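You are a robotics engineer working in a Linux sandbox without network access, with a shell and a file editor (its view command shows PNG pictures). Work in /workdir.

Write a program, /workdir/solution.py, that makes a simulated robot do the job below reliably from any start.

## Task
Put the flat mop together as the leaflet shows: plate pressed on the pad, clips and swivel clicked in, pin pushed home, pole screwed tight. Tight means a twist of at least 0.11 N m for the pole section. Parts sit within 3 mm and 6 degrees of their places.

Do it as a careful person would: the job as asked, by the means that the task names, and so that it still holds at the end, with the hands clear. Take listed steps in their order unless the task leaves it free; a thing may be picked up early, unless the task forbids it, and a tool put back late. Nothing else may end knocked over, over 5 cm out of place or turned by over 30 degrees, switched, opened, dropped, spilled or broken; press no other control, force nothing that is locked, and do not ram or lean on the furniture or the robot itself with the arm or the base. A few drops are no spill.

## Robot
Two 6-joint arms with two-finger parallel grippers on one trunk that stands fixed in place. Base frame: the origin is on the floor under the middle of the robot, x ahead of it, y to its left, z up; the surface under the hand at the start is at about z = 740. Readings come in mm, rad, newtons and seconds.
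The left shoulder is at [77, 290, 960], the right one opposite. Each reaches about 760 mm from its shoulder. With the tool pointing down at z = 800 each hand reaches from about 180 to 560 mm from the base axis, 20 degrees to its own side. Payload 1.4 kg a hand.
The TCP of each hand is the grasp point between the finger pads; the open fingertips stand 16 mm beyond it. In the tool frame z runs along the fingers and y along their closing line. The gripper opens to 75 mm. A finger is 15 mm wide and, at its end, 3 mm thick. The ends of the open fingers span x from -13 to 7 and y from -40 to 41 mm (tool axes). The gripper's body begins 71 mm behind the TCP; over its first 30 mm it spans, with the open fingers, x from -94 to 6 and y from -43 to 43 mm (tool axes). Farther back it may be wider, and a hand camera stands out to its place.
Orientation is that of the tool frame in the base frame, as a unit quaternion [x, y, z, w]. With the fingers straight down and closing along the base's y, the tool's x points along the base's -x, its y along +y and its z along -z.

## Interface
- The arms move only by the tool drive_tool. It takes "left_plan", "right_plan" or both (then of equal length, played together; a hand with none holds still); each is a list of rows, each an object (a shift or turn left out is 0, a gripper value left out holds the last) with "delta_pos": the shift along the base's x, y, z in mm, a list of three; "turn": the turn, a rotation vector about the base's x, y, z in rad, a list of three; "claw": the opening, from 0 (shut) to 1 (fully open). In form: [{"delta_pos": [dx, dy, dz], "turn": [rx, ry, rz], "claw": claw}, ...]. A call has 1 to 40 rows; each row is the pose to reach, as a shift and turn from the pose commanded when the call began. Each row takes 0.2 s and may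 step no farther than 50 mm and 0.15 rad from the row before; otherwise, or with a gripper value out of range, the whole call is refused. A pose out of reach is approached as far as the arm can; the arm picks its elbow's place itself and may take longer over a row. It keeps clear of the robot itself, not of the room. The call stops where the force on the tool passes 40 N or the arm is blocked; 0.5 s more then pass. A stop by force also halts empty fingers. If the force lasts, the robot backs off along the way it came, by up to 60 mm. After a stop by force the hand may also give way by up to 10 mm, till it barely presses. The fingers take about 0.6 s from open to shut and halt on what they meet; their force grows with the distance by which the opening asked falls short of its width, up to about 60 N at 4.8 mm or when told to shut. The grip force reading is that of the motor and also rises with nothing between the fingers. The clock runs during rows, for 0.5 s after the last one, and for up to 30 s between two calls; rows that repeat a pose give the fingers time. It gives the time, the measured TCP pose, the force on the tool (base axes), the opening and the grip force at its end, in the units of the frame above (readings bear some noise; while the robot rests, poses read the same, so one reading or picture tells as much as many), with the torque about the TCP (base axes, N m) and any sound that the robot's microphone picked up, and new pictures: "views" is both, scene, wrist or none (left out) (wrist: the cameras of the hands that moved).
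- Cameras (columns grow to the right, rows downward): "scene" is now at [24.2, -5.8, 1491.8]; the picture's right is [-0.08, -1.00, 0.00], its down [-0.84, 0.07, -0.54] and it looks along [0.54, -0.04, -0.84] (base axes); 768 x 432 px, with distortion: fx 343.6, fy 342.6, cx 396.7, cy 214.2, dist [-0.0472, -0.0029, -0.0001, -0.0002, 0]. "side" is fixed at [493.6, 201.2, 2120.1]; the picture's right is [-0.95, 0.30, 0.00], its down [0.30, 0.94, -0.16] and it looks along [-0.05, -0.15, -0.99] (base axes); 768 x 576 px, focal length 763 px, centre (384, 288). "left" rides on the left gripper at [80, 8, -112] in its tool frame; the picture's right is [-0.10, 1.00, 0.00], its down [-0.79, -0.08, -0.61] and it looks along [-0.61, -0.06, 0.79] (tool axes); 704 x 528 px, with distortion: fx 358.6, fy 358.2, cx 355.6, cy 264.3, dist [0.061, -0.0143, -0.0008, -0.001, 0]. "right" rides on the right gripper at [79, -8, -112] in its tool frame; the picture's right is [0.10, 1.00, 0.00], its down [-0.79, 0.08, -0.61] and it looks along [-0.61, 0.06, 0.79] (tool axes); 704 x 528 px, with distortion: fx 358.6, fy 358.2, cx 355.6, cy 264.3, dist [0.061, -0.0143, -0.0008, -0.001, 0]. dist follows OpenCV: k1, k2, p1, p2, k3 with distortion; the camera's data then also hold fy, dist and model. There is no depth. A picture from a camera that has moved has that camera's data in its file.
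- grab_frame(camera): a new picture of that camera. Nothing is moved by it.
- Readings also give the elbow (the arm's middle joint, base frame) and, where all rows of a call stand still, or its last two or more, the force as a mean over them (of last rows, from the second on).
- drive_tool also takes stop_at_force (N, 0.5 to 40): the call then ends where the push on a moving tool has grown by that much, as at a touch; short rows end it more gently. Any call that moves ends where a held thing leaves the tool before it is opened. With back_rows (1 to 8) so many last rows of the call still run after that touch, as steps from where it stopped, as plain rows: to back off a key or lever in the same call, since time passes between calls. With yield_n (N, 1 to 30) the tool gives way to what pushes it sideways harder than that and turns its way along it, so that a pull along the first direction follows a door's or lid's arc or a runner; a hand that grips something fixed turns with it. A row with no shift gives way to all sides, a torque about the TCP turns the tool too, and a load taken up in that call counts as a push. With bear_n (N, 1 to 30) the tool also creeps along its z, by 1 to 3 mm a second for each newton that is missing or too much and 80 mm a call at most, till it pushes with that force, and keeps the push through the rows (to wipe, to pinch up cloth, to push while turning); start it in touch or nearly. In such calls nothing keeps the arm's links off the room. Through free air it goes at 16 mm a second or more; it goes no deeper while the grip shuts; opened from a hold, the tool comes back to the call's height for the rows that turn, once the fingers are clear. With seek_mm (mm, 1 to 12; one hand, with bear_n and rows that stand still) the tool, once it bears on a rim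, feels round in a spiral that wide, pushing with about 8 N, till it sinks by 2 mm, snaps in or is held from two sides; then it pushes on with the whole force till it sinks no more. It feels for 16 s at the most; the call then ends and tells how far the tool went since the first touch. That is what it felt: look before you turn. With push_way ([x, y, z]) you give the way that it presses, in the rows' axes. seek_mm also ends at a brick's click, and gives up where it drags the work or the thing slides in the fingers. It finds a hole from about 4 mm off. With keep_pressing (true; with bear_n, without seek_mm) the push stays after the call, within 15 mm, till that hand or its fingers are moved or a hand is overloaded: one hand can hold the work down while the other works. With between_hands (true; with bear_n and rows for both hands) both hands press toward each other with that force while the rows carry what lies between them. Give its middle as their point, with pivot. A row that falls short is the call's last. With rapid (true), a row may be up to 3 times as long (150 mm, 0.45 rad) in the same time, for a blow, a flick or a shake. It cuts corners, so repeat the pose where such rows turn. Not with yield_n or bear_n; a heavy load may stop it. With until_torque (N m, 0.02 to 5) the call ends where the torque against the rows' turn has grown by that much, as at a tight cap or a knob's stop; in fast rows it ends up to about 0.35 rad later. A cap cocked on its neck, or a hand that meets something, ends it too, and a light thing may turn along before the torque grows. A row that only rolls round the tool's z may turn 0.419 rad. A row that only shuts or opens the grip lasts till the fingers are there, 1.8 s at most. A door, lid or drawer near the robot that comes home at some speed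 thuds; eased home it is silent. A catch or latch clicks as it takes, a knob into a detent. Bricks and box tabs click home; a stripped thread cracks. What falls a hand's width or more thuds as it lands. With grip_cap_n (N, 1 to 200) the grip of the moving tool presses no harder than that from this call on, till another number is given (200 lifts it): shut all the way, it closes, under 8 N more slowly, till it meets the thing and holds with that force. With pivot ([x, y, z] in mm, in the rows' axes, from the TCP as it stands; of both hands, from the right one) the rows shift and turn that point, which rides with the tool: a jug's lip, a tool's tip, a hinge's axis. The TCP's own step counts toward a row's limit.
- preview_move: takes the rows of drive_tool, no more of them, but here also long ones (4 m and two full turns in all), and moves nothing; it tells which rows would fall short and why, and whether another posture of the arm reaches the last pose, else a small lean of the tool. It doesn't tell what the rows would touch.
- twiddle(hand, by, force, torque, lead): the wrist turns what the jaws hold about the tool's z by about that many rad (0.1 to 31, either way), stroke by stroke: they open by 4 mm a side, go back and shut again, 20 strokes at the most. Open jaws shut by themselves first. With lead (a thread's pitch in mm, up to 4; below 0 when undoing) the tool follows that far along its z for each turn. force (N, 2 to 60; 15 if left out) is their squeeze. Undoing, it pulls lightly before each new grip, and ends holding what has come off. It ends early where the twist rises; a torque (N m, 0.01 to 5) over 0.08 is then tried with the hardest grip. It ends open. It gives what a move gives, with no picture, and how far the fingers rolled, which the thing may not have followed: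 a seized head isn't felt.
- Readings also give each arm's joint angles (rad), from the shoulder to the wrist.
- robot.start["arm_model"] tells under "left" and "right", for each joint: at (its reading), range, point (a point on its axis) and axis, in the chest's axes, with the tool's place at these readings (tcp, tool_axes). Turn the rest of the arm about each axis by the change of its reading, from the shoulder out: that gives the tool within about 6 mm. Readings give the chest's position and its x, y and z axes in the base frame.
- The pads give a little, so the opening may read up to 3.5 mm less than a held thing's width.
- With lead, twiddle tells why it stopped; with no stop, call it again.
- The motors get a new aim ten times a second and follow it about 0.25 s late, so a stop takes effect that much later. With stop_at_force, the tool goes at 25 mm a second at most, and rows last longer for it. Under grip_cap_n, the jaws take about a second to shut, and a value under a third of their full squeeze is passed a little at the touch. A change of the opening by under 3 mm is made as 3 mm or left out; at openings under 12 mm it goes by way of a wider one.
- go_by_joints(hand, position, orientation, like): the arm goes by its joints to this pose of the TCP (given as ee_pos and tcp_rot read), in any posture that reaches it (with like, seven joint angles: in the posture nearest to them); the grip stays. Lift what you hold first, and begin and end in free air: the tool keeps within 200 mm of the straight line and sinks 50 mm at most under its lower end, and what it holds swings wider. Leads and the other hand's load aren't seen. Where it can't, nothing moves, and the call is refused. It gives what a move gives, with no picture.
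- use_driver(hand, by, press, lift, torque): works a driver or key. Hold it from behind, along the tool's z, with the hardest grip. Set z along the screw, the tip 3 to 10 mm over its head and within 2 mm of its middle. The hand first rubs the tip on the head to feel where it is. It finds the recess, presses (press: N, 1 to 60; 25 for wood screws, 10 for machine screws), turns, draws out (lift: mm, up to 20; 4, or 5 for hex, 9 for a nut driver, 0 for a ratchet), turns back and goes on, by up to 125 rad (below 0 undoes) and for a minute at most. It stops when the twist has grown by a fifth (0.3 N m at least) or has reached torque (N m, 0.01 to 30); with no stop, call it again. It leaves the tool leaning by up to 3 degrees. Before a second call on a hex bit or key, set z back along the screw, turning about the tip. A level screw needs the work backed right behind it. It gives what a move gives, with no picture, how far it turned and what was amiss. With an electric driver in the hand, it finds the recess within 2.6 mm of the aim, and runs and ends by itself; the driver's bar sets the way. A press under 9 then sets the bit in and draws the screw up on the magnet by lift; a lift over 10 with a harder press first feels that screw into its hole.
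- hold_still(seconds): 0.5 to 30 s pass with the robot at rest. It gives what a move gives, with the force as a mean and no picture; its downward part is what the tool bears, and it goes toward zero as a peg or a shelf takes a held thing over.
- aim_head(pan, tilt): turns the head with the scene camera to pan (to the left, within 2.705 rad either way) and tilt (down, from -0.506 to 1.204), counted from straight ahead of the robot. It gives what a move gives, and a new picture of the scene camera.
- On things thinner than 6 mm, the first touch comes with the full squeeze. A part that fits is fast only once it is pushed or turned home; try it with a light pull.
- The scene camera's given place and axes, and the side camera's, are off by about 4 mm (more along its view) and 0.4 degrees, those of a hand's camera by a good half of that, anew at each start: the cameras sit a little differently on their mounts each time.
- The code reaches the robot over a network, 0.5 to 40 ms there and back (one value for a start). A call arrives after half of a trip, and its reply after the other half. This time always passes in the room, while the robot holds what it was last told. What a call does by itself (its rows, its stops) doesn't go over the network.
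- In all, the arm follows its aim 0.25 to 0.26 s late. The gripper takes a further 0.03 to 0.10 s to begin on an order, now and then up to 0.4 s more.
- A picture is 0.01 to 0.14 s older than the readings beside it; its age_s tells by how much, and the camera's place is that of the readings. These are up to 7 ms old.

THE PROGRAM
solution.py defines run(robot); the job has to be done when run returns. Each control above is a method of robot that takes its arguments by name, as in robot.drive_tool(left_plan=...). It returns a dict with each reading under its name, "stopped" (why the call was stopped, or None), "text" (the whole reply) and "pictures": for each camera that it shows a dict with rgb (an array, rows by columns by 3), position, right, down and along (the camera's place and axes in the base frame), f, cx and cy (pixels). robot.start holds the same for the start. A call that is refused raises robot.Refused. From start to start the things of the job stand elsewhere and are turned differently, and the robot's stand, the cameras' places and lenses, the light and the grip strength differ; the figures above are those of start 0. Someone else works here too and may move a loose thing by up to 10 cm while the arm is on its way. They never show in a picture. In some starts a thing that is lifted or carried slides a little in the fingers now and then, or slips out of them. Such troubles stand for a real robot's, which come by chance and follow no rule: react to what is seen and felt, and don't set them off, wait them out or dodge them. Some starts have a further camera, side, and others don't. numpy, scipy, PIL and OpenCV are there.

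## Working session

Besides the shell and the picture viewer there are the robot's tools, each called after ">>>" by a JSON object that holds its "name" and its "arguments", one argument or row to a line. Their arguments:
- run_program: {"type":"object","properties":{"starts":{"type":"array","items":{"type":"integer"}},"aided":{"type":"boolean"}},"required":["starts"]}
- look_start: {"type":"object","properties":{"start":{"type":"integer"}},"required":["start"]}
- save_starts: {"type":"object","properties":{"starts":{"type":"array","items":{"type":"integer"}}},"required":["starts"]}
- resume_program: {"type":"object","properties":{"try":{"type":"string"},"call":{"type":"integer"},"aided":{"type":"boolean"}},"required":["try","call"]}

Start 0 reads:
time: 0.0
left_ee_pos: [301.8, 141.1, 994.6]
left_tcp_rot: [0.001, 1.0, -0.003, -0.001]
left_contact_force: [-0.3, 0.3, -0.3]
left_wrist_torque: [0.0, 0.04, 0.02]
left_opening: 75.0
left_finger_force: 0.1
left_joint angles: [0.504, 0.209, 0.0, 1.536, 1.395, 1.564, 0.503]
left_elbow: [125.3, 264.0, 1218.2]
right_ee_pos: [258.3, -90.5, 999.3]
right_tcp_rot: [-0.001, 1.0, -0.001, 0.003]
right_contact_force: [-0.2, 0.4, -0.8]
right_wrist_torque: [0.01, 0.02, 0.02]
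right_opening: 75.0
right_finger_force: 0.0
right_joint angles: [0.716, 0.185, 0.0, 1.546, 1.408, 1.576, 0.714]
right_elbow: [112.1, -255.1, 1220.0]
chest position: [0.0, 0.1, 959.9]
chest axes: [[1.0, 0.0, 0.0], [0.0, 1.0, 0.0], [0.0, 0.0, 1.0]]
head pan, tilt: [-0.082, 0.998]
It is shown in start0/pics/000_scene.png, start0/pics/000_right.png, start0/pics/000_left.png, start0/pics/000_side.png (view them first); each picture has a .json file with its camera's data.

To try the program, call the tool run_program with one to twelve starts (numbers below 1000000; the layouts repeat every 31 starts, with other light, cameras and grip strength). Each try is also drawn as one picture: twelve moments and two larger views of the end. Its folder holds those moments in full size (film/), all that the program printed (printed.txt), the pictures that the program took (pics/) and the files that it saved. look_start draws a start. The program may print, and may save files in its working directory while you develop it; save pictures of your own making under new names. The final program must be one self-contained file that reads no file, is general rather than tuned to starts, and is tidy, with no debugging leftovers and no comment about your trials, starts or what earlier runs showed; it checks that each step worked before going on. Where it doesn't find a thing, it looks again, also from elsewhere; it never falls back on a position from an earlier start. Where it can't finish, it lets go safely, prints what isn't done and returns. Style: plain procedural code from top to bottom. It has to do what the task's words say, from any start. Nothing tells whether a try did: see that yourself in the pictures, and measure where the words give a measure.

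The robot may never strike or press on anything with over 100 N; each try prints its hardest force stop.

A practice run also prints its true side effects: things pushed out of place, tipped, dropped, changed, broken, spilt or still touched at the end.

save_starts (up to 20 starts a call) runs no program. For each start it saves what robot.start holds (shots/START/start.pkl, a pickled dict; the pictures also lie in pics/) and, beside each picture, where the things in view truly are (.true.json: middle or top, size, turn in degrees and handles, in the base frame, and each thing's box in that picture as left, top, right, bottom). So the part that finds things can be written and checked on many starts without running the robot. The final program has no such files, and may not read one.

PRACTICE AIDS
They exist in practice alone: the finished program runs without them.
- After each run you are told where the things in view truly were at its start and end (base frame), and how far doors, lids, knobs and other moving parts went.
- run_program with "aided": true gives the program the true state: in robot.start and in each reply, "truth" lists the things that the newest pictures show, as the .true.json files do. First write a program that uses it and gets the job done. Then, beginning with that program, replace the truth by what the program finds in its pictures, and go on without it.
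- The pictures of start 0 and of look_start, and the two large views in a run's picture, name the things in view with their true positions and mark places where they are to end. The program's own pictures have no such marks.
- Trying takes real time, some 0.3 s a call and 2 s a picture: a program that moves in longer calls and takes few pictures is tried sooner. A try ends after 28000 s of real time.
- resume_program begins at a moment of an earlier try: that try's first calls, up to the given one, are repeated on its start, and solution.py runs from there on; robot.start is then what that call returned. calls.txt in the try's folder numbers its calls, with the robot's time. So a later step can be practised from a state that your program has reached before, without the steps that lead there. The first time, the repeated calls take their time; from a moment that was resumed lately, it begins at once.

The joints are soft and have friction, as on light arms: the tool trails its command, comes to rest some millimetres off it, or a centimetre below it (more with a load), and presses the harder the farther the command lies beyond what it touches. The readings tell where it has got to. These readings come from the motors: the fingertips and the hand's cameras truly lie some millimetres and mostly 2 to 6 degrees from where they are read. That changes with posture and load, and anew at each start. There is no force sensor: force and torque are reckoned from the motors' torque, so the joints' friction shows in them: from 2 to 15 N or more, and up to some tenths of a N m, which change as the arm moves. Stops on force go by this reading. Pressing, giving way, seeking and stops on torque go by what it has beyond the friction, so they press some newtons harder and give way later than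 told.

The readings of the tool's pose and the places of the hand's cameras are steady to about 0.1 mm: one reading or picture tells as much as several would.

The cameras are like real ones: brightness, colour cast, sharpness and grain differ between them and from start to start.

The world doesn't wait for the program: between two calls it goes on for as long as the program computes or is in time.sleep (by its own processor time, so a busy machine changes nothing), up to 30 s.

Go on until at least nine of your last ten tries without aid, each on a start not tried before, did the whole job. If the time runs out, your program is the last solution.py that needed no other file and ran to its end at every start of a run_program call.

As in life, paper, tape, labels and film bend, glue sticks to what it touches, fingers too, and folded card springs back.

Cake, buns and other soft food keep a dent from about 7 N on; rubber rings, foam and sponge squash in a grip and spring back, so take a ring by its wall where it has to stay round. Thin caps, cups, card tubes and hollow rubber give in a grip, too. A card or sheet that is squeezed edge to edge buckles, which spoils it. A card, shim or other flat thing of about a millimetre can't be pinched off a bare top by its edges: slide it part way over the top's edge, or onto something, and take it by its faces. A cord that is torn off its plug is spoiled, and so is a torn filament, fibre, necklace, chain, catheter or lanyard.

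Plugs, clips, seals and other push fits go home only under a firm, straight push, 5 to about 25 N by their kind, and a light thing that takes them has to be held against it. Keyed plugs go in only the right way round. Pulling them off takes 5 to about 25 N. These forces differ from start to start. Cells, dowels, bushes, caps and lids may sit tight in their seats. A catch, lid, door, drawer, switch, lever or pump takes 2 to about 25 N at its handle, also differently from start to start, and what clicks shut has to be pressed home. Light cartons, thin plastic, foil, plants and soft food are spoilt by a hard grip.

```bash
cd /workdir; ls -laR . | head -50; cat start0/pics/*.json; nproc; free -g; python3 -V
```

```text
.:
total 16
drwxr-xr-x  4 agent agent 4096 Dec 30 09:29 .
drwxr-xr-x 22 root  root  4096 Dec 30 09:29 ..
drwxr-xr-x  2 agent agent 4096 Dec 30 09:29 pics
drwxr-xr-x  3 agent agent 4096 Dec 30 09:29 start0

./pics:
total 8
drwxr-xr-x 2 agent agent 4096 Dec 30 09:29 .
drwxr-xr-x 4 agent agent 4096 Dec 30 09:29 ..

./start0:
total 12
drwxr-xr-x 3 agent agent 4096 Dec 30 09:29 .
drwxr-xr-x 4 agent agent 4096 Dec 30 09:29 ..
drwxr-xr-x 2 agent agent 4096 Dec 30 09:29 pics

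./start0/pics:
total 1840
drwxr-xr-x 2 agent agent   4096 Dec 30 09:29 .
drwxr-xr-x 3 agent agent   4096 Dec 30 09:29 ..
-rw-r--r-- 1 agent agent    275 Jan  1  1970 000_left.json
-rw-r--r-- 1 agent agent 468491 Jan  1  1970 000_left.png
-rw-r--r-- 1 agent agent    273 Jan  1  1970 000_right.json
-rw-r--r-- 1 agent agent 425884 Jan  1  1970 000_right.png
-rw-r--r-- 1 agent agent    274 Jan  1  1970 000_scene.json
-rw-r--r-- 1 agent agent 372735 Jan  1  1970 000_scene.png
-rw-r--r-- 1 agent agent    196 Jan  1  1970 000_side.json
-rw-r--r-- 1 agent agent 588701 Jan  1  1970 000_side.png
{"position": [221.4, 149.6, 1106.9], "right": [0.099, 0.9951, -0.0071], "down": [0.7882, -0.0741, 0.6111], "along": [0.6074, -0.0661, -0.7916], "f": 358.6, "cx": 355.6, "cy": 264.3, "fy": 358.2, "dist": [0.061, -0.0143, -0.0008, -0.001, 0], "model": "radial", "age_s": 0.051}{"position": [178.0, -97.5, 1109.5], "right": [-0.0995, 0.995, -0.003], "down": [0.7842, 0.0803, 0.6152], "along": [0.6124, 0.0588, -0.7883], "f": 358.6, "cx": 355.6, "cy": 264.3, "fy": 358.2, "dist": [0.061, -0.0143, -0.0008, -0.001, 0], "model": "radial", "age_s": 0.044}{"position": [24.2, -5.8, 1491.8], "right": [-0.0827, -0.9966, 0.0], "down": [-0.8381, 0.0696, -0.541], "along": [0.5392, -0.0448, -0.841], "f": 343.6, "cx": 396.7, "cy": 214.2, "fy": 342.6, "dist": [-0.0472, -0.0029, -0.0001, -0.0002, 0], "model": "radial", "age_s": 0.023}{"position": [493.6, 201.2, 2120.1], "right": [-0.9532, 0.3025, 0.0], "down": [0.2987, 0.9413, -0.1571], "along": [-0.0475, -0.1498, -0.9876], "f": 763.3, "cx": 384.0, "cy": 288.0, "age_s": 0.093}2
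               total        used        free      shared  buff/cache   available
Mem:               3           0           3           0           0           3
Swap:              0           0           0
Python 3.13.15
```

View /workdir/start0/pics/000_scene.png

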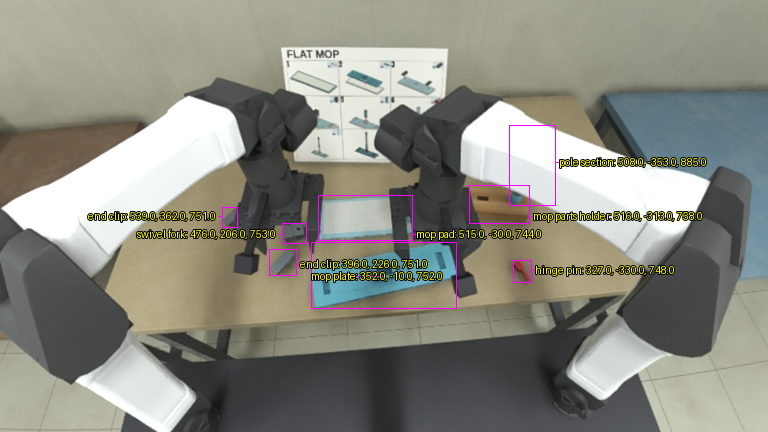

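View /workdir/start0/pics/000_right.png

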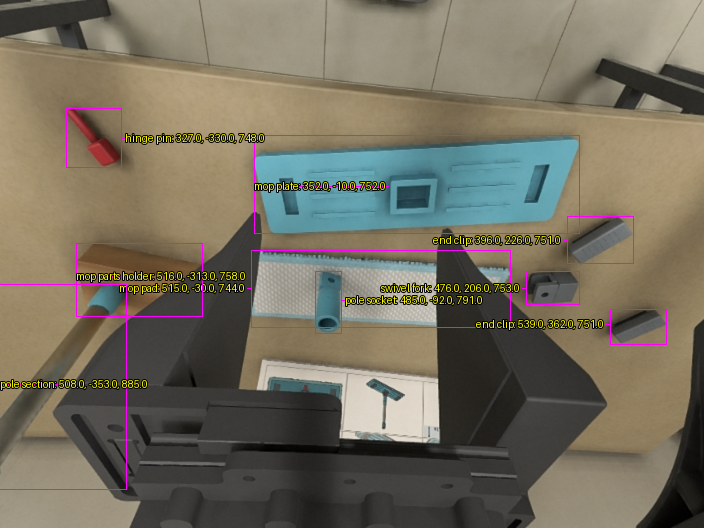

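View /workdir/start0/pics/000_left.png

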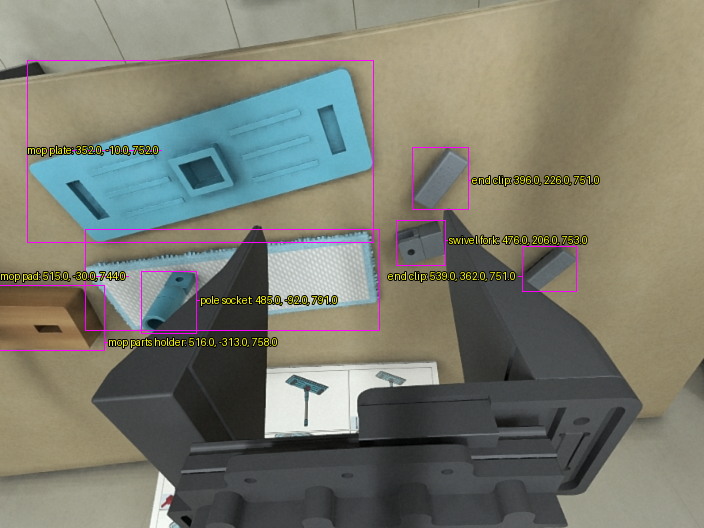

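View /workdir/start0/pics/000_side.png

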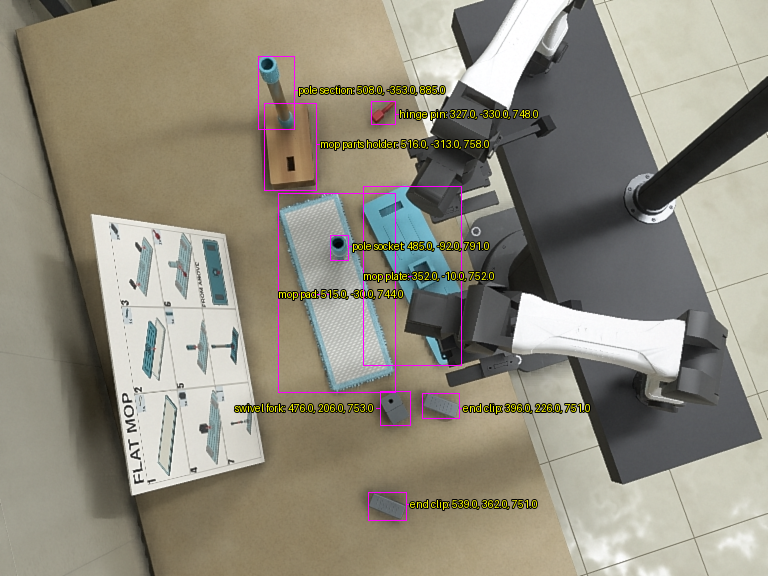

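>>> {"name": "save_starts", "arguments": {
  "starts": [0,1,2,3,4,5,6,7,8,9,10,11,12,13,14,15,16,17,18,19]
}}

```text
shots/0: start.pkl, pics/000_scene.true.json, pics/000_right.true.json, pics/000_left.true.json, pics/000_side.true.json
shots/1: start.pkl, pics/000_scene.true.json, pics/000_right.true.json, pics/000_left.true.json, pics/000_side.true.json
shots/2: start.pkl, pics/000_scene.true.json, pics/000_right.true.json, pics/000_left.true.json, pics/000_side.true.json
shots/3: start.pkl, pics/000_scene.true.json, pics/000_right.true.json, pics/000_left.true.json, pics/000_side.true.json
shots/4: start.pkl, pics/000_scene.true.json, pics/000_right.true.json, pics/000_left.true.json, pics/000_side.true.json
shots/5: start.pkl, pics/000_scene.true.json, pics/000_right.true.json, pics/000_left.true.json, pics/000_side.true.json
shots/6: start.pkl, pics/000_scene.true.json, pics/000_right.true.json, pics/000_left.true.json, pics/000_side.true.json
shots/7: start.pkl, pics/000_scene.true.json, pics/000_right.true.json, pics/000_left.true.json, pics/000_side.true.json
shots/8: start.pkl, pics/000_scene.true.json, pics/000_right.true.json, pics/000_left.true.json, pics/000_side.true.json
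shots/9: start.pkl, pics/000_scene.true.json, pics/000_right.true.json, pics/000_left.true.json, pics/000_side.true.json
shots/10: start.pkl, pics/000_scene.true.json, pics/000_right.true.json, pics/000_left.true.json, pics/000_side.true.json
shots/11: start.pkl, pics/000_scene.true.json, pics/000_right.true.json, pics/000_left.true.json, pics/000_side.true.json
shots/12: start.pkl, pics/000_scene.true.json, pics/000_right.true.json, pics/000_left.true.json, pics/000_side.true.json
shots/13: start.pkl, pics/000_scene.true.json, pics/000_right.true.json, pics/000_left.true.json, pics/000_side.true.json
shots/14: start.pkl, pics/000_scene.true.json, pics/000_right.true.json, pics/000_left.true.json, pics/000_side.true.json
shots/15: start.pkl, pics/000_scene.true.json, pics/000_right.true.json, pics/000_left.true.json, pics/000_side.true.json
shots/16: start.pkl, pics/000_scene.true.json, pics/000_right.true.json, pics/000_left.true.json, pics/000_side.true.json
shots/17: start.pkl, pics/000_scene.true.json, pics/000_right.true.json, pics/000_left.true.json, pics/000_side.true.json
shots/18: start.pkl, pics/000_scene.true.json, pics/000_right.true.json, pics/000_left.true.json, pics/000_side.true.json
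shots/19: start.pkl, pics/000_scene.true.json, pics/000_right.true.json, pics/000_left.true.json, pics/000_side.true.json
```

>>> {"name": "look_start", "arguments": {
  "start": 1
}}

```text
time: 0.0
left_ee_pos: [268.2, 45.6, 999.5]
left_tcp_rot: [0.002, 1.0, -0.004, -0.001]
left_contact_force: [-0.7, 0.0, 0.8]
left_wrist_torque: [-0.02, -0.02, -0.03]
left_opening: 75.2
left_finger_force: 0.2
left_joint angles: [0.787, 0.335, 0.0, 1.354, 1.447, 1.564, 0.784]
left_elbow: [135.0, 223.9, 1209.0]
right_ee_pos: [319.1, -232.2, 955.2]
right_tcp_rot: [0.0, 1.0, 0.004, 0.003]
right_contact_force: [0.2, 0.8, 0.6]
right_wrist_torque: [0.0, -0.01, 0.04]
right_opening: 75.2
right_finger_force: 0.0
right_joint angles: [0.216, 0.145, 0.0, 1.768, 1.222, 1.564, 0.216]
right_elbow: [116.9, -287.1, 1221.1]
chest position: [0.2, -0.0, 960.1]
chest axes: [[1.0, 0.0, 0.0], [0.0, 1.0, 0.0], [0.0, 0.0, 1.0]]
head pan, tilt: [-0.281, 1.133]
pictures: runs/002_start1/pics/000_scene.png, runs/002_start1/pics/000_right.png, runs/002_start1/pics/000_left.png, runs/002_start1/pics/000_side.png
```

```bash
cd /workdir; ls shots/0 shots/0/pics; cat shots/0/pics/000_side.true.json; echo; python3 -c "
import pickle
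s=pickle.load(open('shots/0/start.pkl','rb'))
for k,v in s.items():
    if k=='pictures':
        for c,p in v.items(): print(c,{a:(b if a!='rgb' else b.shape) for a,b in p.items()})
    else: print(k,v)
"; pip list 2>/dev/null
```

```text
shots/0:
pics
start.pkl

shots/0/pics:
000_left.json
000_left.png
000_left.true.json
000_right.json
000_right.png
000_right.true.json
000_scene.json
000_scene.png
000_scene.true.json
000_side.json
000_side.png
000_side.true.json
{"time_s": 0.0, "things": [{"name": "mop pad", "centre": [515.0, -30.0, 744.0], "size": [350.0, 115.0, 9.0], "yaw": -90.0, "tilt": 0, "foot_top_z": [740.0, 749.0], "box": [278, 193, 395, 392]}, {"name": "mop plate", "centre": [352.0, -10.0, 752.0], "size": [330.0, 95.0, 24.0], "yaw": -82.0, "tilt": 0, "foot_top_z": [740.0, 764.0], "box": [363, 186, 461, 365]}, {"name": "pole socket", "centre": [485.0, -92.0, 791.0], "size": [29.0, 29.0, 84.0], "yaw": -106.0, "tilt": 0, "foot_top_z": [749.0, 833.0], "box": [330, 235, 348, 260]}, {"name": "hinge pin", "centre": [327.0, -330.0, 748.0], "size": [16.0, 53.0, 16.0], "yaw": 114.0, "tilt": 0, "foot_top_z": [740.0, 756.0], "box": [371, 101, 395, 124]}, {"name": "end clip", "centre": [396.0, 226.0, 751.0], "size": [26.0, 62.0, 22.0], "yaw": 52.0, "tilt": 0, "foot_top_z": [740.0, 762.0], "box": [422, 393, 459, 418]}, {"name": "end clip", "centre": [539.0, 362.0, 751.0], "size": [26.0, 62.0, 22.0], "yaw": 51.0, "tilt": 0, "foot_top_z": [740.0, 762.0], "box": [368, 492, 406, 520]}, {"name": "swivel fork", "centre": [476.0, 206.0, 753.0], "size": [34.0, 26.0, 51.0], "yaw": 11.0, "tilt": 90, "foot_top_z": [740.0, 766.0], "box": [380, 391, 410, 425]}, {"name": "pole section", "centre": [508.0, -353.0, 885.0], "size": [28.0, 28.0, 266.0], "yaw": -101.0, "tilt": 0, "foot_top_z":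 [752.0, 1018.0], "box": [258, 56, 294, 129]}, {"name": "mop parts holder", "centre": [516.0, -313.0, 758.0], "size": [150.0, 80.0, 36.0], "yaw": -101.0, "tilt": 0, "foot_top_z": [740.0, 776.0], "box": [264, 103, 316, 190]}]}
stopped None
text time: 0.0
left_ee_pos: [301.8, 141.1, 994.6]
left_tcp_rot: [0.001, 1.0, -0.003, -0.001]
left_contact_force: [-0.3, 0.3, -0.3]
left_wrist_torque: [0.0, 0.04, 0.02]
left_opening: 75.0
left_finger_force: 0.1
left_joint angles: [0.504, 0.209, 0.0, 1.536, 1.395, 1.564, 0.503]
left_elbow: [125.3, 264.0, 1218.2]
right_ee_pos: [258.3, -90.5, 999.3]
right_tcp_rot: [-0.001, 1.0, -0.001, 0.003]
right_contact_force: [-0.2, 0.4, -0.8]
right_wrist_torque: [0.01, 0.02, 0.02]
right_opening: 75.0
right_finger_force: 0.0
right_joint angles: [0.716, 0.185, 0.0, 1.546, 1.408, 1.576, 0.714]
right_elbow: [112.1, -255.1, 1220.0]
chest position: [0.0, 0.1, 959.9]
chest axes: [[1.0, 0.0, 0.0], [0.0, 1.0, 0.0], [0.0, 0.0, 1.0]]
head pan, tilt: [-0.082, 0.998]
time 0.0
left_ee_pos [301.8, 141.1, 994.6]
left_tcp_rot [0.001, 1.0, -0.003, -0.001]
left_contact_force [-0.3, 0.3, -0.3]
left_wrist_torque [0.0, 0.04, 0.02]
left_opening 75.0
left_finger_force 0.1
left_joint angles [0.504, 0.209, 0.0, 1.536, 1.395, 1.564, 0.503]
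left_elbow [125.3, 264.0, 1218.2]
right_ee_pos [258.3, -90.5, 999.3]
right_tcp_rot [-0.001, 1.0, -0.001, 0.003]
right_contact_force [-0.2, 0.4, -0.8]
right_wrist_torque [0.01, 0.02, 0.02]
right_opening 75.0
right_finger_force 0.0
right_joint angles [0.716, 0.185, 0.0, 1.546, 1.408, 1.576, 0.714]
right_elbow [112.1, -255.1, 1220.0]
chest position [0.0, 0.1, 959.9]
chest axes [[1.0, 0.0, 0.0], [0.0, 1.0, 0.0], [0.0, 0.0, 1.0]]
head pan, tilt [-0.082, 0.998]
scene {'position': array([  24.2,   -5.8, 1491.8]), 'right': array([-0.0827, -0.9966,  0.    ]), 'down': array([-0.8381,  0.0696, -0.541 ]), 'along': array([ 0.5392, -0.0448, -0.841 ]), 'f': 343.6, 'cx': 396.7, 'cy': 214.2, 'fy': 342.6, 'dist': array([-0.0472, -0.0029, -0.0001, -0.0002,  0.    ]), 'model': 'radial', 'age_s': 0.023, 'rgb': (432, 768, 3)}
right {'position': array([ 178. ,  -97.5, 1109.5]), 'right': array([-0.0995,  0.995 , -0.003 ]), 'down': array([0.7842, 0.0803, 0.6152]), 'along': array([ 0.6124,  0.0588, -0.7883]), 'f': 358.6, 'cx': 355.6, 'cy': 264.3, 'fy': 358.2, 'dist': array([ 0.061 , -0.0143, -0.0008, -0.001 ,  0.    ]), 'model': 'radial', 'age_s': 0.044, 'rgb': (528, 704, 3)}
left {'position': array([ 221.4,  149.6, 1106.9]), 'right': array([ 0.099 ,  0.9951, -0.0071]), 'down': array([ 0.7882, -0.0741,  0.6111]), 'along': array([ 0.6074, -0.0661, -0.7916]), 'f': 358.6, 'cx': 355.6, 'cy': 264.3, 'fy': 358.2, 'dist': array([ 0.061 , -0.0143, -0.0008, -0.001 ,  0.    ]), 'model': 'radial', 'age_s': 0.051, 'rgb': (528, 704, 3)}
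side {'position': array([ 493.6,  201.2, 2120.1]), 'right': array([-0.9532,  0.3025,  0.    ]), 'down': array([ 0.2987,  0.9413, -0.1571]), 'along': array([-0.0475, -0.1498, -0.9876]), 'f': 763.3, 'cx': 384.0, 'cy': 288.0, 'age_s': 0.093, 'rgb': (576, 768, 3)}
arm_model {'left': {'at': [0.50423, 0.20857, 0.0, 1.53641, 1.39417, 1.56416, 0.50283], 'range': [[-2.58309, 3.01942], [-1.53589, 2.05949], [0.0, 0.0], [0.03491, 3.05433], [-1.53589, 1.53589], [0.03491, 3.10669], [-2.05949, 2.05949]], 'point': [[60.0, 300.0, -40.9], [77.5, 290.3, 0.0], [77.5, 290.3, 0.0], [125.4, 263.9, 258.3], [345.8, 142.3, 274.9], [380.5, 123.2, 201.0], [345.9, 142.0, 165.6]], 'axis': [[0.0, 0.0, -1.0], [0.4831, 0.8756, 0.0], [0.0, 0.0, 0.0], [0.4831, 0.8756, 0.0], [0.4831, 0.8756, 0.0], [0.8756, -0.4831, 0.0022], [0.0012, 0.0069, 1.0]], 'slides': [False, False, False, False, False, False, False], 'tcp': [301.7, 141.2, 34.6], 'tool_axes': [[-1.0, 0.0014, 0.0012], [0.0013, 1.0, -0.0069], [-0.0012, -0.0069, -1.0]]}, 'right': {'at': [0.71593, 0.18431, 0.0, 1.54671, 1.40813, 1.57586, 0.71349], 'range': [[-2.58309, 3.01942], [-1.53589, 2.05949], [0.0, 0.0], [0.03491, 3.05433], [-1.53589, 1.53589], [0.03491, 3.10669], [-2.05949, 2.05949]], 'point': [[60.0, -300.0, -40.9], [75.1, -286.9, 0.0], [75.1, -286.9, 0.0], [111.6, -255.1, 259.5], [301.3, -90.1, 279.7], [331.3, -64.1, 205.8], [301.6, -90.1, 170.4]], 'axis': [[0.0, 0.0, 1.0], [-0.6563, 0.7545, 0.0], [0.0, 0.0, 0.0], [-0.6563, 0.7545, 0.0], [-0.6563, 0.7545, 0.0], [-0.7545, -0.6563, -0.0025], [0.0052, -0.0022, -1.0]], 'slides': [False, False, False, False, False, False, False], 'tcp': [258.3, -90.5, 39.2], 'tool_axes': [[-1.0, -0.0023, -0.0052], [-0.0023, 1.0, -0.0022], [0.0052, -0.0022, -1.0]]}}
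```

View /workdir/runs/002_start1/pics/000_scene.png

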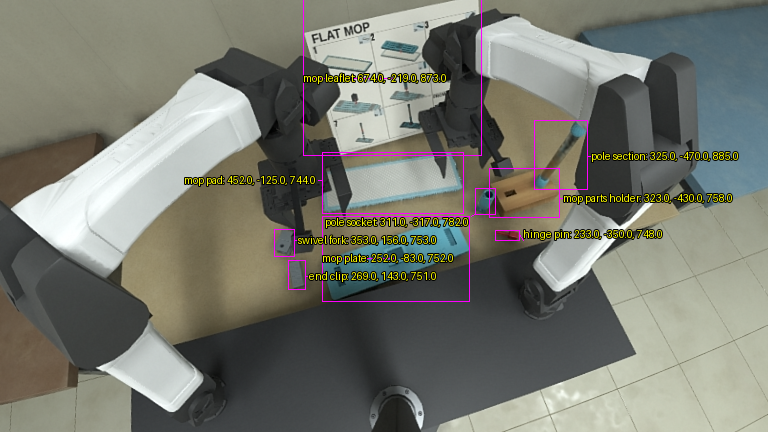

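View /workdir/runs/002_start1/pics/000_side.png

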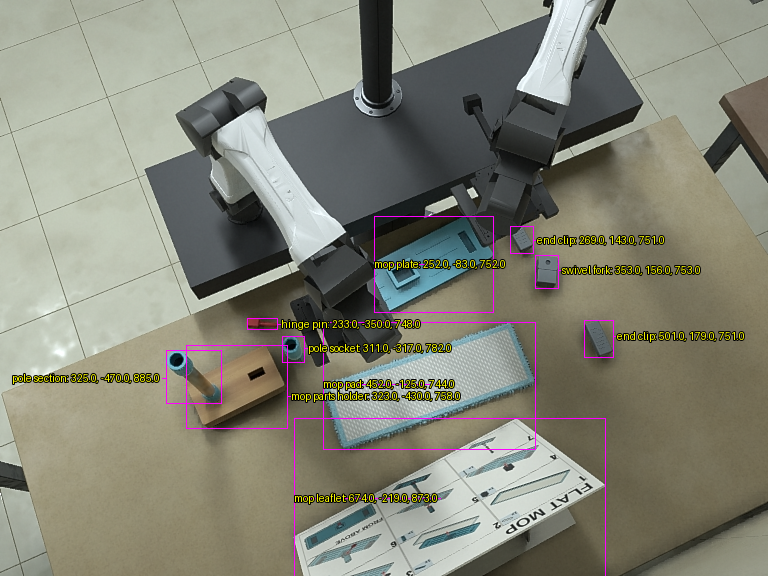

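>>> {"name": "save_starts", "arguments": {
  "starts": [20,21,22,23,24,25,26,27,28,29,30]
}}

```text
shots/20: start.pkl, pics/000_scene.true.json, pics/000_right.true.json, pics/000_left.true.json, pics/000_side.true.json
shots/21: start.pkl, pics/000_scene.true.json, pics/000_right.true.json, pics/000_left.true.json, pics/000_side.true.json
shots/22: start.pkl, pics/000_scene.true.json, pics/000_right.true.json, pics/000_left.true.json, pics/000_side.true.json
shots/23: start.pkl, pics/000_scene.true.json, pics/000_right.true.json, pics/000_left.true.json, pics/000_side.true.json
shots/24: start.pkl, pics/000_scene.true.json, pics/000_right.true.json, pics/000_left.true.json, pics/000_side.true.json
shots/25: start.pkl, pics/000_scene.true.json, pics/000_right.true.json, pics/000_left.true.json, pics/000_side.true.json
shots/26: start.pkl, pics/000_scene.true.json, pics/000_right.true.json, pics/000_left.true.json, pics/000_side.true.json
shots/27: start.pkl, pics/000_scene.true.json, pics/000_right.true.json, pics/000_left.true.json, pics/000_side.true.json
shots/28: start.pkl, pics/000_scene.true.json, pics/000_right.true.json, pics/000_left.true.json, pics/000_side.true.json
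shots/29: start.pkl, pics/000_scene.true.json, pics/000_right.true.json, pics/000_left.true.json, pics/000_side.true.json
shots/30: start.pkl, pics/000_scene.true.json, pics/000_right.true.json, pics/000_left.true.json, pics/000_side.true.json
```

```bash
cd /workdir; cat > tab.py <<'E'
import json,glob,pickle
for s in range(31):
    T={}
    for f in glob.glob(f'shots/{s}/pics/*.true.json'):
        for t in json.load(open(f))['things']:
            T[(t['name'],tuple(t['centre']))]=t
    st=pickle.load(open(f'shots/{s}/start.pkl','rb'))
    print('START',s,list(st['pictures']),st['head pan, tilt'],st['left_ee_pos'],st['right_ee_pos'])
    for k in sorted(T):
        t=T[k]; print('   ',t['name'].ljust(18),t['centre'],t['size'],t['yaw'],t['tilt'],t['foot_top_z'],{a:b for a,b in t.items() if a not in('name','centre','size','yaw','tilt','foot_top_z','box')})
E
python3 tab.py | head -150
```

```text
START 0 ['scene', 'right', 'left', 'side'] [-0.082, 0.998] [301.8, 141.1, 994.6] [258.3, -90.5, 999.3]
    end clip           [396.0, 226.0, 751.0] [26.0, 62.0, 22.0] 52.0 0 [740.0, 762.0] {}
    end clip           [539.0, 362.0, 751.0] [26.0, 62.0, 22.0] 51.0 0 [740.0, 762.0] {}
    hinge pin          [327.0, -330.0, 748.0] [16.0, 53.0, 16.0] 114.0 0 [740.0, 756.0] {}
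    mop pad            [515.0, -30.0, 744.0] [350.0, 115.0, 9.0] -90.0 0 [740.0, 749.0] {}
    mop parts holder   [516.0, -313.0, 758.0] [150.0, 80.0, 36.0] -101.0 0 [740.0, 776.0] {}
    mop plate          [352.0, -10.0, 752.0] [330.0, 95.0, 24.0] -82.0 0 [740.0, 764.0] {}
    pole section       [508.0, -353.0, 885.0] [28.0, 28.0, 266.0] -101.0 0 [752.0, 1018.0] {}
    pole socket        [485.0, -92.0, 791.0] [29.0, 29.0, 84.0] -106.0 0 [749.0, 833.0] {}
    swivel fork        [476.0, 206.0, 753.0] [34.0, 26.0, 51.0] 11.0 90 [740.0, 766.0] {}
START 1 ['scene', 'right', 'left', 'side'] [-0.281, 1.133] [268.2, 45.6, 999.5] [319.1, -232.2, 955.2]
    end clip           [269.0, 143.0, 751.0] [26.0, 62.0, 22.0] 91.0 0 [740.0, 762.0] {}
    end clip           [501.0, 179.0, 751.0] [26.0, 62.0, 22.0] -94.0 0 [740.0, 762.0] {}
    hinge pin          [233.0, -350.0, 748.0] [16.0, 53.0, 16.0] -29.0 0 [740.0, 756.0] {}
    mop leaflet        [674.0, -219.0, 873.0] [420.0, 193.0, 265.0] -87.0 0 [740.0, 1005.0] {}
    mop pad            [452.0, -125.0, 744.0] [350.0, 115.0, 9.0] -95.0 0 [740.0, 749.0] {}
    mop parts holder   [323.0, -430.0, 758.0] [150.0, 80.0, 36.0] -87.0 0 [740.0, 776.0] {}
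    mop plate          [252.0, -83.0, 752.0] [330.0, 95.0, 24.0] -85.0 0 [740.0, 764.0] {}
    pole section       [325.0, -470.0, 885.0] [28.0, 28.0, 266.0] -87.0 0 [752.0, 1018.0] {}
    pole socket        [311.0, -317.0, 782.0] [29.0, 29.0, 84.0] 49.0 0 [740.0, 824.0] {}
    swivel fork        [353.0, 156.0, 753.0] [34.0, 26.0, 51.0] -121.0 90 [740.0, 766.0] {}
START 2 ['scene', 'right', 'left', 'side'] [0.033, 1.038] [294.7, 263.3, 1018.2] [304.8, -385.5, 983.2]
    end clip           [303.0, 447.0, 751.0] [26.0, 62.0, 22.0] 69.0 0 [740.0, 762.0] {}
    end clip           [559.0, 294.0, 751.0] [26.0, 62.0, 22.0] 131.0 0 [740.0, 762.0] {}
    hinge pin          [349.0, -328.0, 748.0] [16.0, 53.0, 16.0] 83.0 0 [740.0, 756.0] {}
    mop pad            [504.0, 46.0, 744.0] [350.0, 115.0, 9.0] 103.0 0 [740.0, 749.0] {}
    mop parts holder   [467.0, -305.0, 758.0] [150.0, 80.0, 36.0] -117.0 0 [740.0, 776.0] {}
    mop plate          [335.0, -13.0, 752.0] [330.0, 95.0, 24.0] -89.0 0 [740.0, 764.0] {}
    pole section       [449.0, -341.0, 885.0] [28.0, 28.0, 266.0] -117.0 0 [752.0, 1018.0] {}
    pole socket        [453.0, -73.0, 782.0] [29.0, 29.0, 84.0] -118.0 0 [740.0, 824.0] {}
    swivel fork        [436.0, 327.0, 753.0] [34.0, 26.0, 51.0] 167.0 90 [740.0, 766.0] {}
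START 3 ['scene', 'right', 'left', 'side'] [0.026, 1.075] [263.1, 71.2, 984.0] [299.5, -554.7, 957.1]
    end clip           [265.0, 194.0, 751.0] [26.0, 62.0, 22.0] 87.0 0 [740.0, 762.0] {}
    end clip           [335.0, 376.0, 751.0] [26.0, 62.0, 22.0] -89.0 0 [740.0, 762.0] {}
    hinge pin          [524.0, -323.0, 748.0] [16.0, 53.0, 16.0] -38.0 0 [740.0, 756.0] {}
    mop leaflet        [656.0, -17.0, 873.0] [420.0, 193.0, 265.0] -89.0 0 [740.0, 1005.0] {}
    mop pad            [422.0, -52.0, 744.0] [350.0, 115.0, 9.0] -99.0 0 [740.0, 749.0] {}
    mop parts holder   [363.0, -363.0, 758.0] [150.0, 80.0, 36.0] -124.0 0 [740.0, 776.0] {}
    mop plate          [242.0, -43.0, 752.0] [330.0, 95.0, 24.0] -97.0 0 [740.0, 764.0] {}
    pole section       [341.0, -396.0, 885.0] [28.0, 28.0, 266.0] -124.0 0 [752.0, 1018.0] {}
    pole socket        [438.0, -520.0, 782.0] [29.0, 29.0, 84.0] -65.0 0 [740.0, 824.0] {}
    swivel fork        [455.0, 202.0, 753.0] [34.0, 26.0, 51.0] 126.0 90 [740.0, 766.0] {}
START 4 ['scene', 'right', 'left', 'side'] [0.099, 1.14] [349.0, 232.0, 1000.2] [269.9, -38.4, 956.7]
    end clip           [257.0, 358.0, 751.0] [26.0, 62.0, 22.0] 179.0 0 [740.0, 762.0] {}
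    end clip           [315.0, 411.0, 751.0] [26.0, 62.0, 22.0] 17.0 0 [740.0, 762.0] {}
    hinge pin          [219.0, -156.0, 748.0] [16.0, 53.0, 16.0] 55.0 0 [740.0, 756.0] {}
    mop leaflet        [692.0, 16.0, 873.0] [420.0, 193.0, 265.0] -89.0 0 [740.0, 1005.0] {}
    mop pad            [432.0, 26.0, 744.0] [350.0, 115.0, 9.0] 93.0 0 [740.0, 749.0] {}
    mop parts holder   [437.0, -247.0, 758.0] [150.0, 80.0, 36.0] -83.0 0 [740.0, 776.0] {}
    mop plate          [265.0, 102.0, 752.0] [330.0, 95.0, 24.0] -92.0 0 [740.0, 764.0] {}
    pole section       [442.0, -287.0, 885.0] [28.0, 28.0, 266.0] -83.0 0 [752.0, 1018.0] {}
    pole socket        [292.0, -196.0, 782.0] [29.0, 29.0, 84.0] 131.0 0 [740.0, 824.0] {}
    swivel fork        [467.0, 267.0, 753.0] [34.0, 26.0, 51.0] 76.0 90 [740.0, 766.0] {}
START 5 ['scene', 'right', 'left', 'side'] [-0.117, 0.988] [332.7, 293.8, 992.7] [296.5, -407.3, 990.4]
    end clip           [479.0, 292.0, 751.0] [26.0, 62.0, 22.0] 91.0 0 [740.0, 762.0] {}
    end clip           [573.0, 246.0, 751.0] [26.0, 62.0, 22.0] -54.0 0 [740.0, 762.0] {}
    hinge pin          [633.0, -11.0, 748.0] [16.0, 53.0, 16.0] -35.0 0 [740.0, 756.0] {}
    mop pad            [503.0, 24.0, 744.0] [350.0, 115.0, 9.0] -89.0 0 [740.0, 749.0] {}
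    mop parts holder   [500.0, -276.0, 758.0] [150.0, 80.0, 36.0] -75.0 0 [740.0, 776.0] {}
    mop plate          [364.0, 4.0, 752.0] [330.0, 95.0, 24.0] -89.0 0 [740.0, 764.0] {}
    pole section       [510.0, -315.0, 885.0] [28.0, 28.0, 266.0] -75.0 0 [752.0, 1018.0] {}
    pole socket        [501.0, 37.0, 791.0] [29.0, 29.0, 84.0] -31.0 0 [749.0, 833.0] {}
    swivel fork        [363.0, 303.0, 753.0] [34.0, 26.0, 51.0] -179.0 90 [740.0, 766.0] {}
START 6 ['scene', 'right', 'left', 'side'] [-0.12, 1.035] [306.6, 129.5, 954.4] [256.7, -467.2, 987.1]
    end clip           [326.0, 300.0, 751.0] [26.0, 62.0, 22.0] 62.0 0 [740.0, 762.0] {}
    end clip           [343.0, 146.0, 751.0] [26.0, 62.0, 22.0] 43.0 0 [740.0, 762.0] {}
    hinge pin          [295.0, -503.0, 748.0] [16.0, 53.0, 16.0] -147.0 0 [740.0, 756.0] {}
    mop pad            [510.0, -115.0, 744.0] [350.0, 115.0, 9.0] -98.0 0 [740.0, 749.0] {}
    mop parts holder   [451.0, -408.0, 758.0] [150.0, 80.0, 36.0] -53.0 0 [740.0, 776.0] {}
    mop plate          [314.0, -120.0, 752.0] [330.0, 95.0, 24.0] -84.0 0 [740.0, 764.0] {}
    pole section       [475.0, -440.0, 885.0] [28.0, 28.0, 266.0] -53.0 0 [752.0, 1018.0] {}
    pole socket        [464.0, -161.0, 791.0] [29.0, 29.0, 84.0] 156.0 0 [749.0, 833.0] {}
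    swivel fork        [486.0, 183.0, 753.0] [34.0, 26.0, 51.0] -86.0 90 [740.0, 766.0] {}
START 7 ['scene', 'right', 'left', 'side'] [-0.209, 0.995] [315.1, 236.5, 1000.1] [267.5, -55.2, 956.1]
    end clip           [348.0, 302.0, 751.0] [26.0, 62.0, 22.0] -155.0 0 [740.0, 762.0] {}
    end clip           [484.0, 413.0, 751.0] [26.0, 62.0, 22.0] 116.0 0 [740.0, 762.0] {}
    hinge pin          [350.0, -240.0, 748.0] [16.0, 53.0, 16.0] 124.0 0 [740.0, 756.0] {}
    mop pad            [523.0, 58.0, 744.0] [350.0, 115.0, 9.0] -83.0 0 [740.0, 749.0] {}
    mop parts holder   [484.0, -228.0, 758.0] [150.0, 80.0, 36.0] -68.0 0 [740.0, 776.0] {}
    mop plate          [334.0, 76.0, 752.0] [330.0, 95.0, 24.0] -90.0 0 [740.0, 764.0] {}
    pole section       [499.0, -265.0, 885.0] [28.0, 28.0, 266.0] -68.0 0 [752.0, 1018.0] {}
    pole socket        [617.0, -258.0, 782.0] [29.0, 29.0, 84.0] 143.0 0 [740.0, 824.0] {}
    swivel fork        [462.0, 308.0, 753.0] [34.0, 26.0, 51.0] -179.0 90 [740.0, 766.0] {}
START 8 ['scene', 'right', 'left', 'side'] [0.208, 0.841] [293.4, 159.2, 978.0] [319.2, -96.6, 956.0]
    end clip           [408.0, 342.0, 751.0] [26.0, 62.0, 22.0] 11.0 0 [740.0, 762.0] {}
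    end clip           [444.0, 261.0, 751.0] [26.0, 62.0, 22.0] -10.0 0 [740.0, 762.0] {}
    hinge pin          [484.0, -367.0, 748.0] [16.0, 53.0, 16.0] -114.0 0 [740.0, 756.0] {}
    mop pad            [646.0, -30.0, 744.0] [350.0, 115.0, 9.0] 104.0 0 [740.0, 749.0] {}
    mop parts holder   [612.0, -361.0, 758.0] [150.0, 80.0, 36.0] -94.0 0 [740.0, 776.0] {}
    mop plate          [443.0, -7.0, 752.0] [330.0, 95.0, 24.0] -77.0 0 [740.0, 764.0] {}
    pole section       [609.0, -401.0, 885.0] [28.0, 28.0, 266.0] -94.0 0 [752.0, 1018.0] {}
    pole socket        [393.0, -232.0, 782.0] [29.0, 29.0, 84.0] 35.0 0 [740.0, 824.0] {}
    swivel fork        [594.0, 200.0, 753.0] [34.0, 26.0, 51.0] 61.0 90 [740.0, 766.0] {}
START 9 ['scene', 'right', 'left', 'side'] [-0.044, 1.018] [325.5, 223.9, 956.0] [271.2, -15.4, 956.8]
    end clip           [326.0, 311.0, 751.0] [26.0, 62.0, 22.0] -71.0 0 [740.0, 762.0] {}
    end clip           [430.0, 413.0, 751.0] [26.0, 62.0, 22.0] 158.0 0 [740.0, 762.0] {}
    hinge pin          [292.0, -197.0, 748.0] [16.0, 53.0, 16.0] -81.0 0 [740.0, 756.0] {}
    mop pad            [522.0, 16.0, 744.0] [350.0, 115.0, 9.0] 106.0 0 [740.0, 749.0] {}
    mop parts holder   [532.0, -312.0, 758.0] [150.0, 80.0, 36.0] -93.0 0 [740.0, 776.0] {}
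    mop plate          [304.0, 90.0, 752.0] [330.0, 95.0, 24.0] -86.0 0 [740.0, 764.0] {}
    pole section       [530.0, -352.0, 885.0] [28.0, 28.0, 266.0] -93.0 0 [752.0, 1018.0] {}
    pole socket        [432.0, -22.0, 782.0] [29.0, 29.0, 84.0] -44.0 0 [740.0, 824.0] {}
    swivel fork        [575.0, 314.0, 753.0] [34.0, 26.0, 51.0] -90.0 90 [740.0, 766.0] {}
START 10 ['scene', 'right', 'left', 'side'] [0.195, 1.103] [311.8, 244.4, 994.3] [270.2, -45.1, 956.0]
    end clip           [306.0, 364.0, 751.0] [26.0, 62.0, 22.0] 146.0 0 [740.0, 762.0] {}
    end clip           [380.0, 285.0, 751.0] [26.0, 62.0, 22.0] 131.0 0 [740.0, 762.0] {}
    hinge pin          [278.0, -290.0, 748.0] [16.0, 53.0, 16.0] -144.0 0 [740.0, 756.0] {}
    mop pad            [534.0, 151.0, 744.0] [350.0, 115.0, 9.0] -91.0 0 [740.0, 749.0] {}
    mop parts holder   [549.0, -196.0, 758.0] [150.0, 80.0, 36.0] -72.0 0 [740.0, 776.0] {}
    mop plate          [352.0, -35.0, 752.0] [330.0, 95.0, 24.0] 86.0 0 [740.0, 764.0] {}
    pole section       [561.0, -235.0, 885.0] [28.0, 28.0, 266.0] -72.0 0 [752.0, 1018.0] {}
    pole socket        [623.0, -247.0, 782.0] [29.0, 29.0, 84.0] -175.0 0 [740.0, 824.0] {}
    swivel fork        [504.0, 410.0, 753.0] [34.0, 26.0, 51.0] 6.0 90 [740.0, 766.0] {}
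START 11 ['scene', 'right', 'left', 'side'] [-0.305, 1.052] [293.4, 156.1, 988.9] [260.7, -84.5, 998.5]
    end clip           [271.0, 63.0, 751.0] [26.0, 62.0, 22.0] -108.0 0 [740.0, 762.0] {}
    end clip           [528.0, 52.0, 751.0] [26.0, 62.0, 22.0] 128.0 0 [740.0, 762.0] {}
    hinge pin          [398.0, -549.0, 748.0] [16.0, 53.0, 16.0] -13.0 0 [740.0, 756.0] {}
    mop leaflet        [647.0, -229.0, 873.0] [420.0, 193.0, 265.0] -89.0 0 [740.0, 1005.0] {}
    mop pad            [394.0, -91.0, 744.0] [350.0, 115.0, 9.0] -90.0 0 [740.0, 749.0] {}
    mop parts holder   [422.0, -411.0, 758.0] [150.0, 80.0, 36.0] -80.0 0 [740.0, 776.0] {}
    mop plate          [243.0, -152.0, 752.0] [330.0, 95.0, 24.0] -92.0 0 [740.0, 764.0] {}
    pole section       [429.0, -450.0, 885.0] [28.0, 28.0, 266.0] -80.0 0 [752.0, 1018.0] {}
    pole socket        [352.0, -86.0, 791.0] [29.0, 29.0, 84.0] 51.0 0 [749.0, 833.0] {}
    swivel fork        [397.0, 213.0, 753.0] [34.0, 26.0, 51.0] 89.0 90 [740.0, 766.0] {}
START 12 ['scene', 'right', 'left', 'side'] [0.113, 1.098] [309.2, 244.0, 978.1] [271.8, -36.1, 955.2]
    end clip           [348.0, 321.0, 751.0] [26.0, 62.0, 22.0] 69.0 0 [740.0, 762.0] {}
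    end clip           [497.0, 478.0, 751.0] [26.0, 62.0, 22.0] 103.0 0 [740.0, 762.0] {}
    hinge pin          [327.0, -307.0, 748.0] [16.0, 53.0, 16.0] -143.0 0 [740.0, 756.0] {}
    mop leaflet        [733.0, 176.0, 873.0] [420.0, 193.0, 265.0] -86.0 0 [740.0, 1005.0] {}
    mop pad            [452.0, 75.0, 744.0] [350.0, 115.0, 9.0] -95.0 0 [740.0, 749.0] {}
    mop parts holder   [510.0, -260.0, 758.0] [150.0, 80.0, 36.0] -89.0 0 [740.0, 776.0] {}
    mop plate          [289.0, -3.0, 752.0] [330.0, 95.0, 24.0] -87.0 0 [740.0, 764.0] {}
    pole section       [510.0, -300.0, 885.0] [28.0, 28.0, 266.0] -89.0 0 [752.0, 1018.0] {}
    pole socket        [346.0, -9.0, 763.0] [29.0, 29.0, 84.0] -97.0 66 [732.0, 794.0] {}
    swivel fork        [459.0, 321.0, 753.0] [34.0, 26.0, 51.0] -173.0 90 [740.0, 766.0] {}
START 13 ['scene', 'right', 'left', 'side'] [-0.209, 1.103] [302.8, 142.9, 983.1] [264.5, -69.6, 986.2]
    end clip           [257.0, 278.0, 751.0] [26.0, 62.0, 22.0] 169.0 0 [740.0, 762.0] {}
    end clip           [443.0, 195.0, 751.0] [26.0, 62.0, 22.0] -16.0 0 [740.0, 762.0] {}
    hinge pin          [314.0, -385.0, 748.0] [16.0, 53.0, 16.0] 109.0 0 [740.0, 756.0] {}
    mop pad            [401.0, -52.0, 744.0] [350.0, 115.0, 9.0] -90.0 0 [740.0, 749.0] {}
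    mop parts holder   [444.0, -428.0, 758.0] [150.0, 80.0, 36.0] -94.0 0 [740.0, 776.0] {}
    mop plate          [245.0, -15.0, 752.0] [330.0, 95.0, 24.0] 78.0 0 [740.0, 764.0] {}
    pole section       [442.0, -468.0, 885.0] [28.0, 28.0, 266.0] -94.0 0 [752.0, 1018.0] {}
    pole socket        [337.0, -328.0, 782.0] [29.0, 29.0, 84.0] 21.0 0 [740.0, 824.0] {}
    swivel fork        [401.0, 316.0, 753.0] [34.0, 26.0, 51.0] -98.0 90 [740.0, 766.0] {}
START 14 ['scene', 'right', 'left', 'side'] [-0.206, 1.075] [262.1, 74.8, 1016.5] [286.0, -171.2, 1002.4]
    end clip           [184.0, -76.0, 751.0] [26.0, 62.0, 22.0] 3.0 0 [740.0, 762.0] {}
    end clip           [339.0, 324.0, 751.0] [26.0, 62.0, 22.0] 165.0 0 [740.0, 762.0] {}
    hinge pin          [541.0, -473.0, 748.0] [16.0, 53.0, 16.0] 7.0 0 [740.0, 756.0] {}
    mop leaflet        [662.0, -23.0, 873.0] [420.0, 193.0, 265.0] -79.0 0 [740.0, 1005.0] {}Traceback (most recent call last):
  File "/workdir/tab.py", line 10, in <module>
    t=T[k]; print('   ',t['name'].ljust(18),t['centre'],t['size'],t['yaw'],t['tilt'],t['foot_top_z'],{a:b for a,b in t.items() if a not in('name','centre','size','yaw','tilt','foot_top_z','box')})
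            ~~~~~^^^^^^^^^^^^^^^^^^^^^^^^^^^^^^^^^^^^^^^^^^^^^^^^^^^^^^^^^^^^^^^^^^^^^^^^^^^^^^^^^^^^^^^^^^^^^^^^^^^^^^^^^^^^^^^^^^^^^^^^^^^^^^^^^^^^^^^^^^^^^^^^^^^^^^^^^^^^^^^^^^^^^^^^^^^^^^^^^^^
BrokenPipeError: [Errno 32] Broken pipe
```

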